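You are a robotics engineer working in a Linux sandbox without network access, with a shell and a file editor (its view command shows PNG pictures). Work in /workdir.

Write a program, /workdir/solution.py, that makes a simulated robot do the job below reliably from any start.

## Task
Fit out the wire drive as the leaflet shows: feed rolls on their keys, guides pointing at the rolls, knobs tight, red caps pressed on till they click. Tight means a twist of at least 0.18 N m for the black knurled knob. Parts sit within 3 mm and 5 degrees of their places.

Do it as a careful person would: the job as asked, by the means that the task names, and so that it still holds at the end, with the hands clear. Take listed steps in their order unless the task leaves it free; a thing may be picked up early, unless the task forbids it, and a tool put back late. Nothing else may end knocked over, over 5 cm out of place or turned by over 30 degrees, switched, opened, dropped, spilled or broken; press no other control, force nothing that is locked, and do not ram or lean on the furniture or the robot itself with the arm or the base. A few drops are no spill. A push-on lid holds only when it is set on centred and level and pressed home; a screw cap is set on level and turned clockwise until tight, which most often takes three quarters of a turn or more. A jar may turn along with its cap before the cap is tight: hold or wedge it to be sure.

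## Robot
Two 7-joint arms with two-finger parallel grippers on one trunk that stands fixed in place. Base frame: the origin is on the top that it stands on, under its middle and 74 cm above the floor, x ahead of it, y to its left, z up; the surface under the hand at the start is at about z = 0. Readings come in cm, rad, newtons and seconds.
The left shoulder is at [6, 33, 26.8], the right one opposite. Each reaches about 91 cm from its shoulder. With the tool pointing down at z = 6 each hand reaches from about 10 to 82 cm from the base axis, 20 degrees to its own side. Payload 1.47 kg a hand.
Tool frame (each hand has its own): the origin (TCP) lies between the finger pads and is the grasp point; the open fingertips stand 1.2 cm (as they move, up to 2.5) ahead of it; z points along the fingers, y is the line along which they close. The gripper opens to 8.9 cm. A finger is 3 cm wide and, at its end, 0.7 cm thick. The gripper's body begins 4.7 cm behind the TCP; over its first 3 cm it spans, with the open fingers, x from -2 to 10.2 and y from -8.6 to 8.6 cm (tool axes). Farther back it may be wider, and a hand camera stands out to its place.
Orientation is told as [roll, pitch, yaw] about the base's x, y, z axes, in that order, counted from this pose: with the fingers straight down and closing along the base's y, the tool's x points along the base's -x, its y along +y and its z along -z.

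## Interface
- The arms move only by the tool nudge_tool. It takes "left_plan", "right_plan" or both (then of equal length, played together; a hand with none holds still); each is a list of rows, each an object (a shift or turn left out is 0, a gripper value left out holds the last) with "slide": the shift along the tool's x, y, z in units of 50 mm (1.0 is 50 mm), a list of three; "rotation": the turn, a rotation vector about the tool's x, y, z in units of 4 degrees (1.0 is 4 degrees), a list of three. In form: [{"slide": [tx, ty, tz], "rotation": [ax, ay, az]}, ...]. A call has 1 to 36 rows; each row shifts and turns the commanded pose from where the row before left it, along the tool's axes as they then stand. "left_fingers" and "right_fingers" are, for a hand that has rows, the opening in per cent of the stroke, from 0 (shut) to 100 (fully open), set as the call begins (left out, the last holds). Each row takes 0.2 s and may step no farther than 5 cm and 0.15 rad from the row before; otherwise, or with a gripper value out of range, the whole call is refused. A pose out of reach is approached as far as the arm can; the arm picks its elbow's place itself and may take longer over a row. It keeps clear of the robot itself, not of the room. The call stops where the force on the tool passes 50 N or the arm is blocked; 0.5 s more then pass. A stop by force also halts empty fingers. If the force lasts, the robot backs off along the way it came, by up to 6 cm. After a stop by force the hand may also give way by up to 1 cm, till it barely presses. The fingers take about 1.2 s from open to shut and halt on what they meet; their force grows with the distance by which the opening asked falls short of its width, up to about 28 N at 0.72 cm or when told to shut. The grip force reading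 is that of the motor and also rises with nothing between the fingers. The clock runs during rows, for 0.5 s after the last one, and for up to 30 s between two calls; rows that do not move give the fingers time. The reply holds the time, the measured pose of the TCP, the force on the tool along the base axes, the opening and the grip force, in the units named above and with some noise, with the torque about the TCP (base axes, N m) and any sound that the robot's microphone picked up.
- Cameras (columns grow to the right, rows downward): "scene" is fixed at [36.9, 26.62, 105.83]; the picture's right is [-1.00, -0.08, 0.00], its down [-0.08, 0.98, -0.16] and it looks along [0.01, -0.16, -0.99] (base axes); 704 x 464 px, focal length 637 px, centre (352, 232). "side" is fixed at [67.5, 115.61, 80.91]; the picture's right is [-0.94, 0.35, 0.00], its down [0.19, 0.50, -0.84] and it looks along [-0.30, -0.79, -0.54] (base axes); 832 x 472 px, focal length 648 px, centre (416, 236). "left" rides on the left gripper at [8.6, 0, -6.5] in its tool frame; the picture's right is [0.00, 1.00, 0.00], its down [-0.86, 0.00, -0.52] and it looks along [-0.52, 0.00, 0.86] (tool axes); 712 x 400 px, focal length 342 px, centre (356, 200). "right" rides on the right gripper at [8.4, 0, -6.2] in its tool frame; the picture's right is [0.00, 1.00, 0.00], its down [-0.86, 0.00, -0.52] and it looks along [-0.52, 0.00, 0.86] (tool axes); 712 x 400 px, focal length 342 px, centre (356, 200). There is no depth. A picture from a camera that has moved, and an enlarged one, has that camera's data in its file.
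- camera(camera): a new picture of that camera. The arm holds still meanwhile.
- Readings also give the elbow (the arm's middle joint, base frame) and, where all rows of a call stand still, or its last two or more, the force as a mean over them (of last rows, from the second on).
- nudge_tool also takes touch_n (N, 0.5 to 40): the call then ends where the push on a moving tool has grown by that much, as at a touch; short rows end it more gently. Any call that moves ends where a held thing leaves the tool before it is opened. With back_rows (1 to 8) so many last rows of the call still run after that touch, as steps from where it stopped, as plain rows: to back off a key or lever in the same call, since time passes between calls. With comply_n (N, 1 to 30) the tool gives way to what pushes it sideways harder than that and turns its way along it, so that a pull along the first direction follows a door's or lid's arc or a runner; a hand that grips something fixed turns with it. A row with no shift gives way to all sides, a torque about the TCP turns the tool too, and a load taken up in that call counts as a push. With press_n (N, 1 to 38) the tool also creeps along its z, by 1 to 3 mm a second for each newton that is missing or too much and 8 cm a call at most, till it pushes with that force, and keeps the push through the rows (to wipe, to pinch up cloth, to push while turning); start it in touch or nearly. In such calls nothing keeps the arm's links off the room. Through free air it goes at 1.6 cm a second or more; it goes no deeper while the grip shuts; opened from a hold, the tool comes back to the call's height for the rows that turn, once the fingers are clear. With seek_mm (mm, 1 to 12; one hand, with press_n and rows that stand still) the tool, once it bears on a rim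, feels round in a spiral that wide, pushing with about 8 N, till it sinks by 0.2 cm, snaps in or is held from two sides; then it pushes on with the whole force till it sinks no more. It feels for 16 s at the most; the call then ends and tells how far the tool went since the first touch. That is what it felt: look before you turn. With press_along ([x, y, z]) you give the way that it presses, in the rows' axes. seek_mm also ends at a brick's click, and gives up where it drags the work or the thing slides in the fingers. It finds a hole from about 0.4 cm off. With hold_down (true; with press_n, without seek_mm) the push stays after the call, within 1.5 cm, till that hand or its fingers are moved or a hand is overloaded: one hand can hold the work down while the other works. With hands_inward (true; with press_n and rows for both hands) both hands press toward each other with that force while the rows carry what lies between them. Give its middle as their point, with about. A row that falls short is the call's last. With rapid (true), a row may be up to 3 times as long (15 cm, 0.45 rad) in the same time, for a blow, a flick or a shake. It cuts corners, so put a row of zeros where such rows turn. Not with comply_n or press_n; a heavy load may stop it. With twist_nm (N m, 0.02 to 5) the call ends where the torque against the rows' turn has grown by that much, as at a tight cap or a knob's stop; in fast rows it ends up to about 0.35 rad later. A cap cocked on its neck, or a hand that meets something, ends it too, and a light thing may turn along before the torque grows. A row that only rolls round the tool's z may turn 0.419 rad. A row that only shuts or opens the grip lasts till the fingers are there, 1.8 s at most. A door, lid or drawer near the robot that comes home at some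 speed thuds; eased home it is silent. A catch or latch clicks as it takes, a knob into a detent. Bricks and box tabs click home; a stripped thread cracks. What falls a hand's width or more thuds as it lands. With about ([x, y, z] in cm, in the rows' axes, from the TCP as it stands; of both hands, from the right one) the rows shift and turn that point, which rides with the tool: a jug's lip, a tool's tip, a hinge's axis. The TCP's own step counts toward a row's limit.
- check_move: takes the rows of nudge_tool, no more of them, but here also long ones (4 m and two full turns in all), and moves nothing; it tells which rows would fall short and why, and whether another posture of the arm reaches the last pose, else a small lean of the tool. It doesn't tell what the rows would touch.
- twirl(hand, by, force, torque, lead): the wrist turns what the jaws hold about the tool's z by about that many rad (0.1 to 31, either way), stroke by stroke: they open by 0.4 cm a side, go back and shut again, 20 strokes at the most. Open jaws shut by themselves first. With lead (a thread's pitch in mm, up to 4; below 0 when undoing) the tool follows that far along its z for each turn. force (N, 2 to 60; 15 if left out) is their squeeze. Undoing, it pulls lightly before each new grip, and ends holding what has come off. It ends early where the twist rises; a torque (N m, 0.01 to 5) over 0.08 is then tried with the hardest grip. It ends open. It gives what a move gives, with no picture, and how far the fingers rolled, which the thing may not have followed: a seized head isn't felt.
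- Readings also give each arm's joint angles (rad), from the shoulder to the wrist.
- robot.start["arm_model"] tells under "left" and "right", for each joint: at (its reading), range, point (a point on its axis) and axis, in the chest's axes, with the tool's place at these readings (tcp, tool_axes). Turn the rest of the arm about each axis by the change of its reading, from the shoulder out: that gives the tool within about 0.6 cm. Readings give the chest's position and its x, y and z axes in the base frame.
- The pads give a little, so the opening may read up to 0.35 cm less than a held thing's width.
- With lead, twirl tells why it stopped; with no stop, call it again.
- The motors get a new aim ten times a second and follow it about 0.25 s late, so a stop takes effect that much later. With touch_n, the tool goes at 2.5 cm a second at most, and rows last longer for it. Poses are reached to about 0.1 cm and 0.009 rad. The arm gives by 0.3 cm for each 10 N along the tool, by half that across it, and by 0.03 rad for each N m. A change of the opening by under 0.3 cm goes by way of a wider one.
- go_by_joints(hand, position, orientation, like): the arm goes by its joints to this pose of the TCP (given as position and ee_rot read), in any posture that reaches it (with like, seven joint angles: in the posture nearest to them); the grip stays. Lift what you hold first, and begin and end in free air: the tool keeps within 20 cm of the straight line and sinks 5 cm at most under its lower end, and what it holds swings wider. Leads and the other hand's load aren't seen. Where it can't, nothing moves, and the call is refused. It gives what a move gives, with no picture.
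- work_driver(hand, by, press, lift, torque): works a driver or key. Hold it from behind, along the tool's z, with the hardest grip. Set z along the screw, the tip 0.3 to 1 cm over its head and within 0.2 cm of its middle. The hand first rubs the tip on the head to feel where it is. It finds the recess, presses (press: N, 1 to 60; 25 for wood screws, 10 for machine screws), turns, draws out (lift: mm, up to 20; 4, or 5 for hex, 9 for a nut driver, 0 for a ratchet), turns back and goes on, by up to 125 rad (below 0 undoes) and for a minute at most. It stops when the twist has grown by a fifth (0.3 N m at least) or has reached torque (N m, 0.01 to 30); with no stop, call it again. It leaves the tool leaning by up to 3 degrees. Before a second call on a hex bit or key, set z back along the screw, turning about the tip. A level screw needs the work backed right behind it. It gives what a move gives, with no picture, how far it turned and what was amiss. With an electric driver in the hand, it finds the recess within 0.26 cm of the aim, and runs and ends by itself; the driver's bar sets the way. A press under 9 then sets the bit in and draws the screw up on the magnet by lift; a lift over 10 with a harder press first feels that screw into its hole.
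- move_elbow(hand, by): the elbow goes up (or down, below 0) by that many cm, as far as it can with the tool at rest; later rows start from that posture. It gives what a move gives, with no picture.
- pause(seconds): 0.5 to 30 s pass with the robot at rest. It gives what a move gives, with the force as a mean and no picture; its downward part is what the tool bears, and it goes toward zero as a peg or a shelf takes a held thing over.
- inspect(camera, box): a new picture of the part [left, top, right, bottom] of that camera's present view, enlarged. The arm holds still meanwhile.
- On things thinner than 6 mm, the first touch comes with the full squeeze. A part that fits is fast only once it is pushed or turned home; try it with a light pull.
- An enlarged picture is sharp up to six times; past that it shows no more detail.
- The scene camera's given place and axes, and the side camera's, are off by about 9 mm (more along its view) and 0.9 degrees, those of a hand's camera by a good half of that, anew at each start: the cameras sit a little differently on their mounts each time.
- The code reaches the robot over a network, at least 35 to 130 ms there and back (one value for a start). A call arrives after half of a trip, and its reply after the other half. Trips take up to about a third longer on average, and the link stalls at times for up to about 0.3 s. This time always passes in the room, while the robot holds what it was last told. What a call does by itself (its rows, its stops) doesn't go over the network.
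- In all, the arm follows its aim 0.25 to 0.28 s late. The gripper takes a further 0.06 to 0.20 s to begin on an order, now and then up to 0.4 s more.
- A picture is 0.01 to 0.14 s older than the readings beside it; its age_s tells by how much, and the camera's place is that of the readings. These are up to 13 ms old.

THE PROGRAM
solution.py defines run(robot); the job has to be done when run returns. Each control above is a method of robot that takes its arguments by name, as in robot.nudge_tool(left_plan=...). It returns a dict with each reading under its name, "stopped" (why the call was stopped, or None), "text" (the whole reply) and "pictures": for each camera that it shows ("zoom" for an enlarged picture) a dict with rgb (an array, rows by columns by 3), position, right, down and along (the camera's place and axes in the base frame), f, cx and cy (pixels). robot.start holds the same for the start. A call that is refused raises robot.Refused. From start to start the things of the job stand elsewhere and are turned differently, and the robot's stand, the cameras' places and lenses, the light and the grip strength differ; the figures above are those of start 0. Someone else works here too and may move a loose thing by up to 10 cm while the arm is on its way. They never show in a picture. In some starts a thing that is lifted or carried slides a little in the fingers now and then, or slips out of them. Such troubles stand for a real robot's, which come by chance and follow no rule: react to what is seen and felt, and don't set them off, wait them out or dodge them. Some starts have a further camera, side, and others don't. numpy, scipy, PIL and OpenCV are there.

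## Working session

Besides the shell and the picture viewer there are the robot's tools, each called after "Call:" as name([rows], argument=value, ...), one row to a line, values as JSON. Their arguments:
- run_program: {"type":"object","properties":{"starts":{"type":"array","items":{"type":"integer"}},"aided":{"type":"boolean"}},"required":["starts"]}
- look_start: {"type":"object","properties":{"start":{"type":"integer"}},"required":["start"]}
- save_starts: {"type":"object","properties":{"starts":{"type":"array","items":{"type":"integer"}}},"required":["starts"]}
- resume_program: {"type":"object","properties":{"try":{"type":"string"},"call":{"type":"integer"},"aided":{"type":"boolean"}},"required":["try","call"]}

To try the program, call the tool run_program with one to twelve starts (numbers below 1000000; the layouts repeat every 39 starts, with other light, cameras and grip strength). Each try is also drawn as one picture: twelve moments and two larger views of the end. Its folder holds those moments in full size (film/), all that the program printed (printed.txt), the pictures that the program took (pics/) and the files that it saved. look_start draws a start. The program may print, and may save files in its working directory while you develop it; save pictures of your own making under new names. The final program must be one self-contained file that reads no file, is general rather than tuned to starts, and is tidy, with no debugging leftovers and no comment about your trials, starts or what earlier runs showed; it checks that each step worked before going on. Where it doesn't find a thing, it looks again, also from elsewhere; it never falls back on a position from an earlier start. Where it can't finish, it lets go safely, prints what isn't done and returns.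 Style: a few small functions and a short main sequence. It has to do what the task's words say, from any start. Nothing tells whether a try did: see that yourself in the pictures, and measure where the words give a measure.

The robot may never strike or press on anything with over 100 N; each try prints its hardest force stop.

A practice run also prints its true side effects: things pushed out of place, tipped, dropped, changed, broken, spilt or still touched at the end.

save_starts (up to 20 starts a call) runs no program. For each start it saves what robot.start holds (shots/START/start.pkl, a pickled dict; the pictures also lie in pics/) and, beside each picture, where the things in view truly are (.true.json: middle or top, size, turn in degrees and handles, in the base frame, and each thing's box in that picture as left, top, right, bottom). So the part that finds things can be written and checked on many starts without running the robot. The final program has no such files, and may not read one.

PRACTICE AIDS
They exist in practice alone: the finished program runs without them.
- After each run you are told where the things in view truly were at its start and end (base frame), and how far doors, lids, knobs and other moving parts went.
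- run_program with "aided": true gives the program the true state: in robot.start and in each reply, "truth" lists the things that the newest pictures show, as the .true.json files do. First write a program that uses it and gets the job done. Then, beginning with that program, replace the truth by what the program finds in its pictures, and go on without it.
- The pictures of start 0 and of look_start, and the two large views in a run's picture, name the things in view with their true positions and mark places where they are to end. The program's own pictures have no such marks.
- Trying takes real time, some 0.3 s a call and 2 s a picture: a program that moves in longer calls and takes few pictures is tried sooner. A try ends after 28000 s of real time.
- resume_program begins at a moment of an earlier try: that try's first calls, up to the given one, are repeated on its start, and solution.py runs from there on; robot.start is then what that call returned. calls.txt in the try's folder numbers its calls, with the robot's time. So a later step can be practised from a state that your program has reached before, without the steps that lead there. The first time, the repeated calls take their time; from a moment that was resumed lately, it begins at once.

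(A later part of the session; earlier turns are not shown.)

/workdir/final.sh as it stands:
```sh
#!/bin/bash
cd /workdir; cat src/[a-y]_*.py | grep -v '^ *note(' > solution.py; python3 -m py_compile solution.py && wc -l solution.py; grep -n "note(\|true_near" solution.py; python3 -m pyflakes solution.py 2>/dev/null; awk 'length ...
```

```bash
cd /workdir; grep -n "FAILED" runs/033_start37/trace.txt | cut -c1-100; n=$(grep -n "FAILED" runs/033_start37/trace.txt | head -1 | cut -d: -f1); sed -n "$((n-3)),$((n+50))p" runs/033_start37/trace.txt | cut -c1-210; ./final.sh
```

```text
219:    # FAILED the right arm did not arrive (stopped (right hand): the held thing left the tool; t
238:    # FAILED the fingers did not get the pressure roll
169 nudge {'touch_n': 12} 204.9 [46.31, 2.82, 4.36] [0.002, 0.0, -0.787] [0.9, -0.6, -1.0] 3.67  
170 nudge  206.3 [46.34, 2.52, 8.78] [0.002, 0.0, -0.787] [-0.3, -0.1, -0.8] 3.67  
171 go_by  208.3 [42.09, -10.43, 25.97] [0.063, -0.239, -0.604] [0.3, -0.3, 0.1] 0.0 stopped (right hand): the held thing left the tool; the commanded pose is now the measured one dq 0.04 
    # FAILED the right arm did not arrive (stopped (right hand): the held thing left the tool; the commanded pose is now the measured one)
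172 go_by  211.2 [50.89, -3.06, 19.29] [0.0, -0.098, -2.515] [0.5, -0.2, -1.1] 0.0  dq 0.00 
173 nudge  212.0 [50.89, -3.05, 19.29] [0.0, -0.098, -2.513] [0.4, -0.3, 0.9] 0.0  
174 camer  pic 64
175 inspe  pic 65
    # found pressure roll [40.907 -7.966  0.     0.     0.     0.   ] 0.931
    # plan right 1.187 [ 43.456   9.749   2.736 180.      0.     45.   ] [-3.4   1.9   0.28  0.    0.   60.  ]
176 nudge {'right_fingers': 47.19} 214.6 [50.89, -3.05, 19.28] [0.0, -0.098, -2.513] [0.1, -0.5, 0.1] 4.22  
177 go_by  215.8 [43.49, 9.71, 8.75] [0.004, -0.004, -2.36] [-0.2, -0.1, 0.2] 4.22  dq 0.01 
178 nudge  216.6 [43.45, 9.73, 8.74] [0.002, 0.0, -2.36] [0.2, -0.3, -0.5] 4.22  
179 camer  pic 66
180 inspe  pic 67
    # measured 0.963 [43.468  9.769  0.     0.     0.     0.   ] was [43.456  9.749  0.     0.     0.     0.   ] ['true', [43.5, 9.7, 0.6], -128.0, 0]
181 nudge {'touch_n': 5} 219.5 [43.49, 9.75, 4.05] [0.002, 0.0, -2.36] [0.6, 0.7, -0.8] 4.22  
182 nudge {'touch_n': 4} 221.3 [43.51, 9.76, 2.74] [0.002, 0.0, -2.36] [0.5, -0.3, 0.1] 4.22  
183 nudge {'right_fingers': 0.0} 223.1 [43.51, 9.75, 2.73] [0.002, 0.0, -2.36] [1.2, 0.0, 0.1] 0.0  
184 nudge {'right_fingers': 47.19} 225.0 [43.42, 9.78, 2.67] [0.002, -0.002, -2.36] [0.1, -0.2, 0.8] 4.16  
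185 nudge {'touch_n': 12} 226.4 [43.41, 9.77, 3.86] [0.002, 0.0, -2.36] [0.7, -0.2, -0.2] 4.16  
186 nudge  227.8 [43.49, 9.76, 8.62] [0.002, 0.0, -2.36] [0.1, -0.3, -0.1] 4.16  
    # FAILED the fingers did not get the pressure roll
187 go_by  229.9 [51.74, 6.62, 19.28] [0.004, -0.101, 2.795] [-0.6, -0.2, -0.5] 4.16  dq 0.01 
188 nudge  230.7 [51.74, 6.63, 19.27] [0.004, -0.102, 2.798] [0.3, -0.5, 0.3] 4.16  
189 camer  pic 68
190 inspe  pic 69
    # found pressure roll [46.424 16.111  0.     0.     0.     0.   ] 0.961
    # plan right 1.298 [ 40.907  -7.966   2.736 180.      0.    -15.   ] [-3.4   1.9   0.28  0.    0.   90.  ]
191 nudge {'right_fingers': 47.19} 232.5 [51.74, 6.63, 19.28] [0.004, -0.102, 2.798] [0.2, -0.2, -0.3] 4.16  
192 go_by  233.8 [47.84, -0.06, 14.16] [0.002, -0.047, 2.829] [0.0, 0.1, -0.5] 4.16  dq 0.00 
193 go_by  235.2 [40.87, -7.97, 8.75] [0.0, 0.003, 2.88] [0.3, 0.8, -0.5] 4.16  dq 0.00 
194 nudge  236.0 [40.87, -7.97, 8.74] [0.0, 0.002, 2.88] [0.6, -1.3, 0.6] 4.16  
195 camer  pic 70
196 inspe  pic 71
    # measured 0.970 [40.913 -7.94   0.     0.     0.     0.   ] was [40.907 -7.966  0.     0.     0.     0.   ] ['true', [40.9, -8.0, 0.6], 123.0, 180]
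197 nudge {'touch_n': 5} 238.9 [40.84, -7.86, 4.02] [0.0, 0.002, 2.88] [0.1, -0.2, 0.1] 4.16  
198 nudge {'touch_n': 4} 240.7 [40.95, -7.87, 2.8] [0.0, 0.003, 2.88] [-0.3, 1.1, 0.0] 4.16  
199 nudge {'right_fingers': 0.0} 241.9 [40.93, -7.9, 2.77] [0.0, 0.002, 2.88] [-0.2, -0.3, 0.1] 3.67  
200 nudge {'touch_n': 12} 243.4 [40.9, -7.84, 4.08] [0.0, 0.003, 2.88] [0.5, -0.1, -0.9] 3.67  
201 nudge  244.8 [41.07, -7.94, 8.9] [0.0, 0.002, 2.88] [-0.2, -0.2, -0.2] 3.67  
202 go_by  246.0 [41.02, -7.98, 19.08] [0.0, 0.003, 2.88] [-0.1, 0.8, 0.8] 3.67  dq 0.01 
203 go_by  247.4 [33.37, -16.61, 16.82] [0.0, 0.002, 2.88] [-0.4, 0.3, -1.1] 3.67  dq 0.02 
204 nudge  248.4 [33.43, -16.6, 15.43] [0.0, 0.002, 2.88] [0.2, -1.4, -0.8] 3.67  
205 inspe  pic 72
    # held 0.945 0 [ 0.039  0.001 -0.014 -0.004 -0.162 -0.058] ['true', [33.4, -16.6, 13.3], 123.0, 180] [ 33.428 -16.6    13.26 ]
    # slid 0.028
206 nudge {'touch_n': 6} 249.8 [33.38, -16.65, 14.27] [0.0, 0.003, 2.88] [0.6, -0.3, -1.8] 3.67  
207 nudge {'touch_n': 5} 255.3 [33.45, -16.59, 10.87] [0.0, 0.003, 2.88] [0.0, -1.4, 0.4] 3.67 stopped in row 25 (right hand): the force on the tool changed by as much as was asked; the commanded pose now lies 
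    # lowered [ 0.06   0.012  0.02  -0.044 -0.166 -0.118]
208 nudge {'right_fingers': 47.19} 256.4 [33.45, -16.59, 10.87] [0.0, 0.002, 2.88] [0.5, 0.1, -0.7] 4.22  
209 nudge {'touch_n': 12} 259.2 [33.37, -16.66, 15.45] [0.0, 0.003, 2.88] [0.4, -0.4, 0.0] 4.24  
210 nudge  260.2 [33.4, -16.59, 16.88] [0.0, 0.003, 2.88] [0.5, 0.5, 0.6] 4.24  
211 inspe  pic 73
1758 solution.py
```

Call:
run_program(starts=[1000,1001,1002,1003,1004,1005,1006,1007,1008,1009,1010,1011])

```text
start 1000: the program ran to its end; ended at 1224 s after 506 calls; force stops 0; side effects: none; picture: runs/034_start1000/film.png
truly, at the start (base frame, cm): silver feed roll middle [17.9, -18.0, 0.6], turned -18.0 degrees; black pressure roll middle [38.9, -13.0, 0.6], turned -116.0 degrees; silver feed roll middle [30.9, 6.3, 0.6], turned 66.0 degrees; black pressure roll middle [26.2, -6.6, 0.6], turned -61.0 degrees; yellow bridge middle [10.2, -16.5, 0.5], turned 95.0 degrees; green inlet guide middle [36.0, -32.2, 1.8], turned -107.0 degrees; white double guide middle [39.0, -48.2, 1.8], turned 7.0 degrees; brass outlet guide middle [34.5, -44.0, 2.0], turned 0.0 degrees; black knurled knob middle [15.7, -32.0, 1.3], turned 143.0 degrees; red axle cap middle [40.7, -23.4, 0.8], turned -51.0 degrees; black knurled knob middle [16.8, -49.6, 1.3], turned 42.0 degrees; red axle cap middle [28.3, -33.9, 0.8], turned -71.0 degrees; leaflet middle [55.9, -33.5, 13.3], turned -84.0 degrees
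truly, at the end (base frame, cm): silver feed roll middle [24.6, -23.4, 8.7], turned -116.0 degrees; black pressure roll middle [28.4, -16.6, 8.7], turned 166.0 degrees; silver feed roll middle [24.6, -16.6, 8.7], turned 179.0 degrees; black pressure roll middle [28.4, -23.4, 8.7], turned -136.0 degrees; yellow bridge middle [28.4, -20.0, 9.8], turned -90.0 degrees; green inlet guide middle [26.5, -12.6, 8.6], turned -90.0 degrees; white double guide middle [26.5, -20.0, 8.6], turned 90.0 degrees; brass outlet guide middle [26.5, -26.8, 8.6], turned 90.0 degrees; black knurled knob middle [24.6, -23.4, 10.6], turned -79.0 degrees; red axle cap middle [28.4, -16.6, 11.1], turned -52.0 degrees; black knurled knob middle [24.6, -16.6, 10.6], turned -23.0 degrees; red axle cap middle [28.4, -23.4, 11.1], turned -25.0 degrees
The drive is fitted out.

start 1001: the program ran to its end; ended at 997 s after 454 calls; force stops 0; side effects: none; picture: runs/034_start1001/film.png
truly, at the start (base frame, cm): silver feed roll middle [31.3, 34.1, 0.6], turned -75.0 degrees; black pressure roll middle [47.9, 24.2, 0.6], turned 176.0 degrees; silver feed roll middle [38.2, 49.5, 0.6], turned 164.0 degrees; black pressure roll middle [51.8, 33.9, 0.6], turned -48.0 degrees; yellow bridge middle [55.5, 41.2, 0.5], turned 133.0 degrees; green inlet guide middle [33.4, 4.5, 1.8], turned 58.0 degrees; white double guide middle [27.5, 11.3, 1.8], turned 179.0 degrees; brass outlet guide middle [21.0, -7.0, 1.8], turned -179.0 degrees; black knurled knob middle [19.0, 27.6, 1.3], turned 62.0 degrees; red axle cap middle [17.3, 19.2, 0.8], turned -136.0 degrees; black knurled knob middle [10.4, 5.6, 1.3], turned -2.0 degrees; red axle cap middle [17.4, 0.7, 0.8],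 turned -115.0 degrees; leaflet middle [59.8, 7.5, 13.3], turned -133.0 degrees
truly, at the end (base frame, cm): silver feed roll middle [29.1, 22.6, 8.7], turned -164.0 degrees; black pressure roll middle [36.6, 24.7, 8.7], turned -170.0 degrees; silver feed roll middle [33.9, 27.4, 8.7], turned 134.0 degrees; black pressure roll middle [31.8, 20.0, 8.7], turned -34.0 degrees; yellow bridge middle [34.2, 22.3, 9.8], turned 45.0 degrees; green inlet guide middle [38.1, 28.9, 8.6], turned -135.0 degrees; white double guide middle [32.9, 23.7, 8.6], turned -135.0 degrees; brass outlet guide middle [28.1, 18.9, 8.6], turned 45.0 degrees; black knurled knob middle [29.1, 22.6, 10.6], turned -13.0 degrees; red axle cap middle [31.8, 20.0, 11.1], turned 103.0 degrees; black knurled knob middle [33.9, 27.4, 10.6], turned 35.0 degrees; red axle cap middle [36.6, 24.8, 11.1], turned -39.0 degrees
Trying again: the fingers did not get the feed roll.
The drive is fitted out.

start 1002: the program ran to its end; ended at 917 s after 415 calls; force stops 0; side effects: none; picture: runs/034_start1002/film.png
truly, at the start (base frame, cm): silver feed roll middle [28.6, -25.6, 0.6], turned -76.0 degrees; black pressure roll middle [28.0, -0.3, 0.6], turned -135.0 degrees; silver feed roll middle [2.4, -11.9, 0.6], turned -100.0 degrees; black pressure roll middle [12.9, -2.7, 0.6], turned 174.0 degrees; yellow bridge middle [40.3, 1.6, 0.5], turned 130.0 degrees; green inlet guide middle [47.9, -7.0, 1.8], turned -2.0 degrees; white double guide middle [52.2, -17.2, 1.8], turned 58.0 degrees; brass outlet guide middle [58.6, -32.8, 1.8], turned 26.0 degrees; black knurled knob middle [32.8, -37.4, 1.3], turned -146.0 degrees; red axle cap middle [42.0, -29.1, 0.8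], turned 76.0 degrees; black knurled knob middle [27.4, -43.2, 1.3], turned 15.0 degrees; red axle cap middle [49.8, -35.2, 0.8], turned -64.0 degrees; leaflet middle [57.0, 6.2, 13.3], turned -42.0 degrees
truly, at the end (base frame, cm): silver feed roll middle [29.1, -15.6, 8.7], turned -136.0 degrees; black pressure roll middle [36.6, -17.7, 8.7], turned -120.0 degrees; silver feed roll middle [34.0, -20.4, 8.7], turned -73.0 degrees; black pressure roll middle [31.8, -12.9, 8.7], turned -171.0 degrees; yellow bridge middle [34.2, -15.3, 9.8], turned 135.0 degrees; green inlet guide middle [27.6, -11.4, 8.6], turned -45.0 degrees; white double guide middle [32.9, -16.7, 8.6], turned -45.0 degrees; brass outlet guide middle [37.7, -21.4, 8.6], turned 135.0 degrees; black knurled knob middle [29.1, -15.6, 10.6], turned 180.0 degrees; red axle cap middle [36.6, -17.7, 11.1], turned 120.0 degrees; black knurled knob middle [33.9, -20.4, 10.6], turned -73.0 degrees; red axle cap middle [31.8, -12.9, 11.1], turned 26.0 degrees
The drive is fitted out.

start 1003: the program ran to its end; ended at 959 s after 423 calls; force stops 0; side effects: none; picture: runs/034_start1003/film.png
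truly, at the start (base frame, cm): silver feed roll middle [23.6, -13.7, 0.6], turned 179.0 degrees; black pressure roll middle [44.0, -19.1, 0.6], turned -85.0 degrees; silver feed roll middle [24.1, 6.5, 0.6], turned 90.0 degrees; black pressure roll middle [30.0, -0.4, 0.6], turned -108.0 degrees; yellow bridge middle [41.7, -7.0, 0.5], turned -36.0 degrees; green inlet guide middle [33.8, -39.3, 0.7], turned -136.0 degrees; white double guide middle [42.0, -58.5, 1.8], turned 127.0 degrees; brass outlet guide middle [43.7, -44.4, 1.8], turned -16.0 degrees; black knurled knob middle [23.5, -40.4, 1.3], turned 112.0 degrees; red axle cap middle [29.4, -43.8, 0.8], turned 127.0 degrees; black knurled knob middle [21.0, -46.6, 1.3], turned -90.0 degrees; red axle cap middle [30.3, -49.8, 0.8], turned 138.0 degrees
truly, at the end (base frame, cm): silver feed roll middle [29.6, -21.6, 8.7], turned 179.0 degrees; black pressure roll middle [33.4, -28.4, 8.7], turned 28.0 degrees; silver feed roll middle [29.6, -28.4, 8.7], turned -119.0 degrees; black pressure roll middle [33.4, -21.6, 8.7], turned -95.0 degrees; yellow bridge middle [33.4, -25.0, 9.8], turned -90.0 degrees; green inlet guide middle [31.5, -17.6, 8.6], turned -90.0 degrees; white double guide middle [31.5, -25.0, 8.6], turned -90.0 degrees; brass outlet guide middle [31.5, -31.8, 8.6], turned 90.0 degrees; black knurled knob middle [29.6, -28.4, 10.6], turned -104.0 degrees; red axle cap middle [33.4, -21.6, 11.1], turned 157.0 degrees; black knurled knob middle [29.6, -21.6, 10.6], turned 125.0 degrees; red axle cap middle [33.4, -28.4, 11.1], turned -162.0 degrees
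The drive is fitted out.

start 1004: the program ran to its end; ended at 1119 s after 524 calls; force stops 0; side effects: none; picture: runs/034_start1004/film.png
truly, at the start (base frame, cm): silver feed roll middle [28.1, -5.9, 0.6], turned 0.0 degrees; black pressure roll middle [34.7, -10.0, 0.6], turned -92.0 degrees; silver feed roll middle [8.8, -14.9, 0.6], turned -153.0 degrees; black pressure roll middle [19.9, -13.1, 0.6], turned -100.0 degrees; yellow bridge middle [35.7, 1.9, 0.5], turned 17.0 degrees; green inlet guide middle [43.9, -45.3, 0.7], turned 52.0 degrees; white double guide middle [31.2, -52.4, 1.8], turned 81.0 degrees; brass outlet guide middle [42.2, -60.9, 1.8], turned -42.0 degrees; black knurled knob middle [21.3, -27.7, 1.3], turned 108.0 degrees; red axle cap middle [20.7, -35.6, 0.8], turned -27.0 degrees; black knurled knob middle [20.9, -43.7, 1.3], turned 163.0 degrees; red axle cap middle [43.3, -53.2, 0.8], turned 24.0 degrees; leaflet middle [57.8, -33.7, 13.3], turned -89.0 degrees
truly, at the end (base frame, cm): silver feed roll middle [29.6, -21.6, 8.7], turned 179.0 degrees; black pressure roll middle [33.4, -21.6, 8.7], turned -166.0 degrees; silver feed roll middle [29.6, -28.4, 8.7], turned -119.0 degrees; black pressure roll middle [33.4, -28.4, 8.7], turned -74.0 degrees; yellow bridge middle [33.4, -25.0, 9.8], turned -90.0 degrees; green inlet guide middle [31.5, -17.6, 8.6], turned -90.0 degrees; white double guide middle [31.5, -25.0, 8.6], turned 90.0 degrees; brass outlet guide middle [31.5, -31.8, 8.6], turned 90.0 degrees; black knurled knob middle [29.6, -28.4, 10.6], turned -144.0 degrees; red axle cap middle [33.4, -28.4, 11.2], turned -29.0 degrees; black knurled knob middle [29.6, -21.6, 10.6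], turned 6.0 degrees; red axle cap middle [33.4, -21.6, 11.2], turned 128.0 degrees
The drive is fitted out.

start 1005: the program ran to its end; ended at 957 s after 406 calls; force stops 0; side effects: none; picture: runs/034_start1005/film.png
truly, at the start (base frame, cm): silver feed roll middle [38.8, 42.2, 0.6], turned -91.0 degrees; black pressure roll middle [50.0, 19.7, 0.6], turned 1.0 degrees; silver feed roll middle [51.2, 45.2, 0.6], turned -66.0 degrees; black pressure roll middle [48.9, 30.8, 0.6], turned -115.0 degrees; yellow bridge middle [22.1, 32.7, 0.5], turned 5.0 degrees; green inlet guide middle [46.8, 9.3, 1.8], turned 131.0 degrees; white double guide middle [25.7, 4.2, 1.8], turned -51.0 degrees; brass outlet guide middle [18.0, -7.6, 0.7], turned 86.0 degrees; black knurled knob middle [21.6, 17.1, 1.3], turned 122.0 degrees; red axle cap middle [34.8, 0.3, 0.8], turned -8.0 degrees; black knurled knob middle [16.4, 9.5, 1.3], turned -157.0 degrees; red axle cap middle [14.4, -2.2, 0.8], turned -99.0 degrees; leaflet middle [59.2, -3.6, 13.3], turned -140.0 degrees
truly, at the end (base frame, cm): silver feed roll middle [34.0, 20.3, 8.7], turned 134.0 degrees; black pressure roll middle [36.6, 17.7, 8.7], turned 1.0 degrees; silver feed roll middle [29.1, 15.5, 8.7], turned -163.0 degrees; black pressure roll middle [31.8, 12.9, 8.7], turned -145.0 degrees; yellow bridge middle [34.2, 15.3, 9.8], turned 45.0 degrees; green inlet guide middle [38.1, 21.9, 8.6], turned -135.0 degrees; white double guide middle [32.9, 16.6, 8.6], turned 45.0 degrees; brass outlet guide middle [28.1, 11.8, 8.6], turned 45.0 degrees; black knurled knob middle [29.1, 15.6, 10.6], turned 10.0 degrees; red axle cap middle [36.7, 17.7, 11.2], turned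 -52.0 degrees; black knurled knob middle [33.9, 20.4, 10.6], turned -152.0 degrees; red axle cap middle [31.8, 12.9, 11.1], turned -114.0 degrees
The drive is fitted out.

start 1006: the program ran to its end; ended at 1127 s after 472 calls; force stops 0; side effects: none; picture: runs/034_start1006/film.png
truly, at the start (base frame, cm): silver feed roll middle [12.5, -9.9, 0.6], turned -127.0 degrees; black pressure roll middle [25.9, 1.1, 0.6], turned 101.0 degrees; silver feed roll middle [-5.9, 6.0, 0.6], turned 99.0 degrees; black pressure roll middle [16.2, 6.8, 0.6], turned 36.0 degrees; yellow bridge middle [8.4, 11.8, 0.5], turned 0.0 degrees; green inlet guide middle [42.4, -15.6, 2.0], turned 45.0 degrees; white double guide middle [44.9, -18.7, 2.0], turned 45.0 degrees; brass outlet guide middle [49.6, -18.9, 1.8], turned -161.0 degrees; black knurled knob middle [23.2, -37.9, 1.3], turned 63.0 degrees; red axle cap middle [30.0, -29.7, 0.8], turned 120.0 degrees; black knurled knob middle [29.4, -22.6, 1.3], turned 88.0 degrees; red axle cap middle [37.2, -28.7, 0.8], turned -11.0 degrees; leaflet middle [47.1, 10.9, 13.3], turned -60.0 degrees
truly, at the end (base frame, cm): silver feed roll middle [22.1, -8.5, 8.7], turned -136.0 degrees; black pressure roll middle [29.5, -10.6, 8.7], turned 71.0 degrees; silver feed roll middle [26.9, -13.3, 8.7], turned -73.0 degrees; black pressure roll middle [24.8, -5.8, 8.7], turned 81.0 degrees; yellow bridge middle [27.1, -8.2, 9.8], turned -45.0 degrees; green inlet guide middle [20.6, -4.3, 8.6], turned -45.0 degrees; white double guide middle [25.8, -9.5, 8.6], turned 135.0 degrees; brass outlet guide middle [30.6, -14.4, 8.6], turned 135.0 degrees; black knurled knob middle [22.1, -8.5, 10.6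], turned -125.0 degrees; red axle cap middle [29.6, -10.6, 11.1], turned 149.0 degrees; black knurled knob middle [26.9, -13.3, 10.6], turned 53.0 degrees; red axle cap middle [24.7, -5.8, 11.1], turned 154.0 degrees
Trying again: there is no clear way for the right arm.
Trying again: there is no clear way for the right arm.
Trying again: there is no clear way for the right arm.
The drive is fitted out.

start 1007: the program ran to its end; ended at 1085 s after 504 calls; force stops 0; side effects: none; picture: runs/034_start1007/film.png
truly, at the start (base frame, cm): silver feed roll middle [21.3, 37.5, 0.6], turned 130.0 degrees; black pressure roll middle [52.1, 32.6, 0.6], turned -120.0 degrees; silver feed roll middle [44.0, 48.6, 0.6], turned -51.0 degrees; black pressure roll middle [46.7, 39.9, 0.6], turned -157.0 degrees; yellow bridge middle [54.6, 48.0, 0.5], turned -39.0 degrees; green inlet guide middle [28.2, -2.8, 1.8], turned -132.0 degrees; white double guide middle [14.8, -0.1, 1.8], turned -47.0 degrees; brass outlet guide middle [21.6, 1.1, 2.0], turned -45.0 degrees; black knurled knob middle [30.7, 33.0, 1.3], turned -96.0 degrees; red axle cap middle [21.5, 15.6, 0.8], turned -71.0 degrees; black knurled knob middle [3.5, 18.4, 1.3], turned 78.0 degrees; red axle cap middle [17.1, 17.7, 0.8], turned 23.0 degrees; leaflet middle [57.9, 5.0, 13.3], turned -142.0 degrees
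truly, at the end (base frame, cm): silver feed roll middle [29.1, 22.6, 8.7], turned -165.0 degrees; black pressure roll middle [36.6, 24.7, 8.7], turned -90.0 degrees; silver feed roll middle [34.0, 27.4, 8.7], turned 135.0 degrees; black pressure roll middle [31.8, 19.9, 8.7], turned -157.0 degrees; yellow bridge middle [34.2, 22.3, 9.8], turned 45.0 degrees; green inlet guide middle [38.1, 28.9, 8.6], turned -135.0 degrees; white double guide middle [32.9, 23.7, 8.6], turned 45.0 degrees; brass outlet guide middle [28.1, 18.9, 8.6], turned 45.0 degrees; black knurled knob middle [33.9, 27.4, 10.6], turned -147.0 degrees; red axle cap middle [31.8, 19.9, 11.1], turned 3.0 degrees; black knurled knob middle [29.1, 22.6, 10.6], turned -149.0 degrees; red axle cap middle [36.7, 24.7, 11.2], turned -111.0 degrees
Looking again: there is no clear way for the right arm.
The drive is fitted out.

start 1008: the program ran to its end; ended at 1015 s after 454 calls; force stops 0; side effects: none; picture: runs/034_start1008/film.png
truly, at the start (base frame, cm): silver feed roll middle [21.0, -9.4, 0.6], turned -135.0 degrees; black pressure roll middle [35.4, -5.8, 0.6], turned -135.0 degrees; silver feed roll middle [25.2, 5.4, 0.6], turned 92.0 degrees; black pressure roll middle [25.9, -1.9, 0.6], turned 177.0 degrees; yellow bridge middle [37.2, 4.2, 0.5], turned -101.0 degrees; green inlet guide middle [40.9, -37.4, 0.7], turned 123.0 degrees; white double guide middle [38.5, -45.0, 2.0], turned 0.0 degrees; brass outlet guide middle [39.5, -49.0, 2.0], turned 0.0 degrees; black knurled knob middle [23.6, -33.5, 1.3], turned -87.0 degrees; red axle cap middle [27.0, -41.3, 0.8], turned -169.0 degrees; black knurled knob middle [8.3, -43.9, 1.3], turned -97.0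 degrees; red axle cap middle [32.7, -41.5, 0.8], turned 133.0 degrees; leaflet middle [54.7, -20.3, 13.3], turned -89.0 degrees
truly, at the end (base frame, cm): silver feed roll middle [29.6, -21.6, 8.7], turned 180.0 degrees; black pressure roll middle [33.4, -28.4, 8.7], turned -134.0 degrees; silver feed roll middle [29.6, -28.4, 8.7], turned -119.0 degrees; black pressure roll middle [33.4, -21.6, 8.7], turned -168.0 degrees; yellow bridge middle [33.4, -25.0, 9.8], turned -90.0 degrees; green inlet guide middle [31.5, -17.6, 8.6], turned -88.0 degrees; white double guide middle [31.5, -25.0, 8.6], turned 90.0 degrees; brass outlet guide middle [31.5, -31.8, 8.6], turned 91.0 degrees; black knurled knob middle [29.6, -28.4, 10.6], turned 26.0 degrees; red axle cap middle [33.4, -28.4, 11.1], turned -138.0 degrees; black knurled knob middle [29.6, -21.6, 10.6], turned -62.0 degrees; red axle cap middle [33.4, -21.6, 11.1], turned -138.0 degrees
The drive is fitted out.

start 1009: the program ran to its end; ended at 1049 s after 470 calls; force stops 0; side effects: none; picture: runs/034_start1009/film.png
truly, at the start (base frame, cm): silver feed roll middle [11.8, -9.9, 0.6], turned 152.0 degrees; black pressure roll middle [36.1, -3.7, 0.6], turned -5.0 degrees; silver feed roll middle [27.2, 11.4, 0.6], turned 108.0 degrees; black pressure roll middle [41.0, 2.2, 0.6], turned 117.0 degrees; yellow bridge middle [41.4, -9.1, 0.5], turned -96.0 degrees; green inlet guide middle [40.7, -32.8, 1.8], turned -138.0 degrees; white double guide middle [38.5, -40.0, 2.0], turned 0.0 degrees; brass outlet guide middle [39.5, -44.0, 2.0], turned 0.0 degrees; black knurled knob middle [19.1, -15.0, 1.3], turned -67.0 degrees; red axle cap middle [26.7, -41.1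, 0.8], turned -75.0 degrees; black knurled knob middle [18.6, -30.7, 1.3], turned -106.0 degrees; red axle cap middle [22.9, -43.1, 0.8], turned 16.0 degrees; leaflet middle [56.1, -24.5, 13.3], turned -87.0 degrees
truly, at the end (base frame, cm): silver feed roll middle [29.6, -23.4, 8.7], turned -119.0 degrees; black pressure roll middle [33.4, -16.6, 8.7], turned -136.0 degrees; silver feed roll middle [29.6, -16.6, 8.7], turned 179.0 degrees; black pressure roll middle [33.4, -23.4, 8.7], turned 75.0 degrees; yellow bridge middle [33.4, -20.0, 9.8], turned -90.0 degrees; green inlet guide middle [31.5, -12.6, 8.6], turned -90.0 degrees; white double guide middle [31.5, -20.0, 8.6], turned 90.0 degrees; brass outlet guide middle [31.5, -26.8, 8.6], turned 90.0 degrees; black knurled knob middle [29.6, -16.6, 10.6], turned 107.0 degrees; red axle cap middle [33.4, -16.6, 11.1], turned -22.0 degrees; black knurled knob middle [29.6, -23.4, 10.6], turned -107.0 degrees; red axle cap middle [33.4, -23.4, 11.1], turned -88.0 degrees
Trying again: the left arm did not arrive (stopped (left hand): the held thing left the tool; the commanded pose is now the measured one).
Trying again: the fingers did not get the pressure roll.
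The drive is fitted out.

start 1010: the program ran to its end; ended at 1111 s after 538 calls; force stops 0; side effects: none; picture: runs/034_start1010/film.png
truly, at the start (base frame, cm): silver feed roll middle [19.2, -33.4, 0.6], turned 136.0 degrees; black pressure roll middle [25.0, -30.1, 0.6], turned 38.0 degrees; silver feed roll middle [26.4, -8.6, 0.6], turned -50.0 degrees; black pressure roll middle [15.6, -15.4, 0.6], turned -33.0 degrees; yellow bridge middle [17.1, 3.7, 0.5], turned 89.0 degrees; green inlet guide middle [47.4, -21.5, 1.8], turned -19.0 degrees; white double guide middle [63.3, -35.5, 1.8], turned 82.0 degrees; brass outlet guide middle [55.6, -46.0, 1.8], turned 117.0 degrees; black knurled knob middle [26.2, -43.0, 1.3], turned -72.0 degrees; red axle cap middle [30.5, -38.4, 0.8], turned -167.0 degrees; black knurled knob middle [44.0, -39.4, 1.3], turned 64.0 degrees; red axle cap middle [57.8, -31.1, 0.8], turned -91.0 degrees; leaflet middle [44.0, 1.1, 13.3], turned -46.0 degrees
truly, at the end (base frame, cm): silver feed roll middle [33.9, -27.4, 8.7], turned -73.0 degrees; black pressure roll middle [36.7, -24.8, 8.7], turned 67.0 degrees; silver feed roll middle [29.1, -22.7, 8.7], turned -137.0 degrees; black pressure roll middle [31.8, -20.0, 8.7], turned 104.0 degrees; yellow bridge middle [34.2, -22.4, 9.8], turned 135.0 degrees; green inlet guide middle [27.7, -18.5, 8.6], turned -45.0 degrees; white double guide middle [32.9, -23.7, 8.6], turned 136.0 degrees; brass outlet guide middle [37.7, -28.5, 8.6], turned 135.0 degrees; black knurled knob middle [33.9, -27.4, 10.6], turned -122.0 degrees; red axle cap middle [31.8, -19.9, 11.1], turned 178.0 degrees; black knurled knob middle [29.1, -22.6, 10.6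], turned 58.0 degrees; red axle cap middle [36.6, -24.8, 11.1], turned -76.0 degrees
Trying again: no white guide has been found.
The drive is fitted out.

start 1011: the program ran to its end; ended at 934 s after 442 calls; force stops 0; side effects: none; picture: runs/034_start1011/film.png
truly, at the start (base frame, cm): silver feed roll middle [9.6, -15.2, 0.6], turned 118.0 degrees; black pressure roll middle [34.9, -5.8, 0.6], turned -110.0 degrees; silver feed roll middle [18.6, -6.4, 0.6], turned 44.0 degrees; black pressure roll middle [36.6, 3.1, 0.6], turned 82.0 degrees; yellow bridge middle [26.2, -7.2, 0.5], turned -87.0 degrees; green inlet guide middle [41.5, -35.0, 1.8], turned -175.0 degrees; white double guide middle [43.6, -43.4, 1.8], turned -30.0 degrees; brass outlet guide middle [39.5, -49.0, 2.0], turned 0.0 degrees; black knurled knob middle [19.3, -27.7, 1.3], turned -166.0 degrees; red axle cap middle [44.1, -29.6, 0.8], turned -117.0 degrees; black knurled knob middle [23.0, -47.9, 1.3], turned -156.0 degrees; red axle cap middle [34.2, -49.6, 0.8], turned -117.0 degrees; leaflet middle [60.8, -16.1, 13.3], turned -90.0 degrees
truly, at the end (base frame, cm): silver feed roll middle [29.6, -28.4, 8.7], turned -120.0 degrees; black pressure roll middle [33.4, -28.4, 8.7], turned 176.0 degrees; silver feed roll middle [29.6, -21.6, 8.7], turned 180.0 degrees; black pressure roll middle [33.4, -21.6, 8.7], turned -23.0 degrees; yellow bridge middle [33.4, -25.0, 9.8], turned 90.0 degrees; green inlet guide middle [31.5, -17.6, 8.6], turned -90.0 degrees; white double guide middle [31.5, -25.0, 8.6], turned 90.0 degrees; brass outlet guide middle [31.5, -31.8, 8.6], turned 90.0 degrees; black knurled knob middle [29.6, -28.4, 10.6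], turned 117.0 degrees; red axle cap middle [33.4, -21.6, 11.1], turned -58.0 degrees; black knurled knob middle [29.6, -21.6, 10.6], turned 33.0 degrees; red axle cap middle [33.4, -28.4, 11.1], turned 34.0 degrees
The drive is fitted out.
```

```bash
cd /workdir; cp solution.py tmp/final_v8.py; ls runs/034_start1010/film runs/034_start1010/pics | tail -30; python3 - <<'E'
import glob,cv2,os,numpy as np
fs=sorted(glob.glob('runs/034_start1010/pics/*.png'),key=lambda f:int(os.path.basename(f).split('_')[0]))
ims=[cv2.resize(cv2.imread(f),(534,300)) for f in fs[-8:]]
cv2.imwrite('tmp/o.png',np.vstack([np.hstack(ims[i:i+2]) for i in range(0,8,2)]))
E
```

```text
469_zoom.json
469_zoom.png
477_zoom.json
477_zoom.png
486_right.json
486_right.png
487_zoom.json
487_zoom.png
496_zoom.json
496_zoom.png
519_right.json
519_right.png
520_zoom.json
520_zoom.png
529_zoom.json
529_zoom.png
535_zoom.json
535_zoom.png
540_right.json
540_right.png
541_zoom.json
541_zoom.png
551_zoom.json
551_zoom.png
569_right.json
569_right.png
570_zoom.json
570_zoom.png
578_zoom.json
578_zoom.png
```

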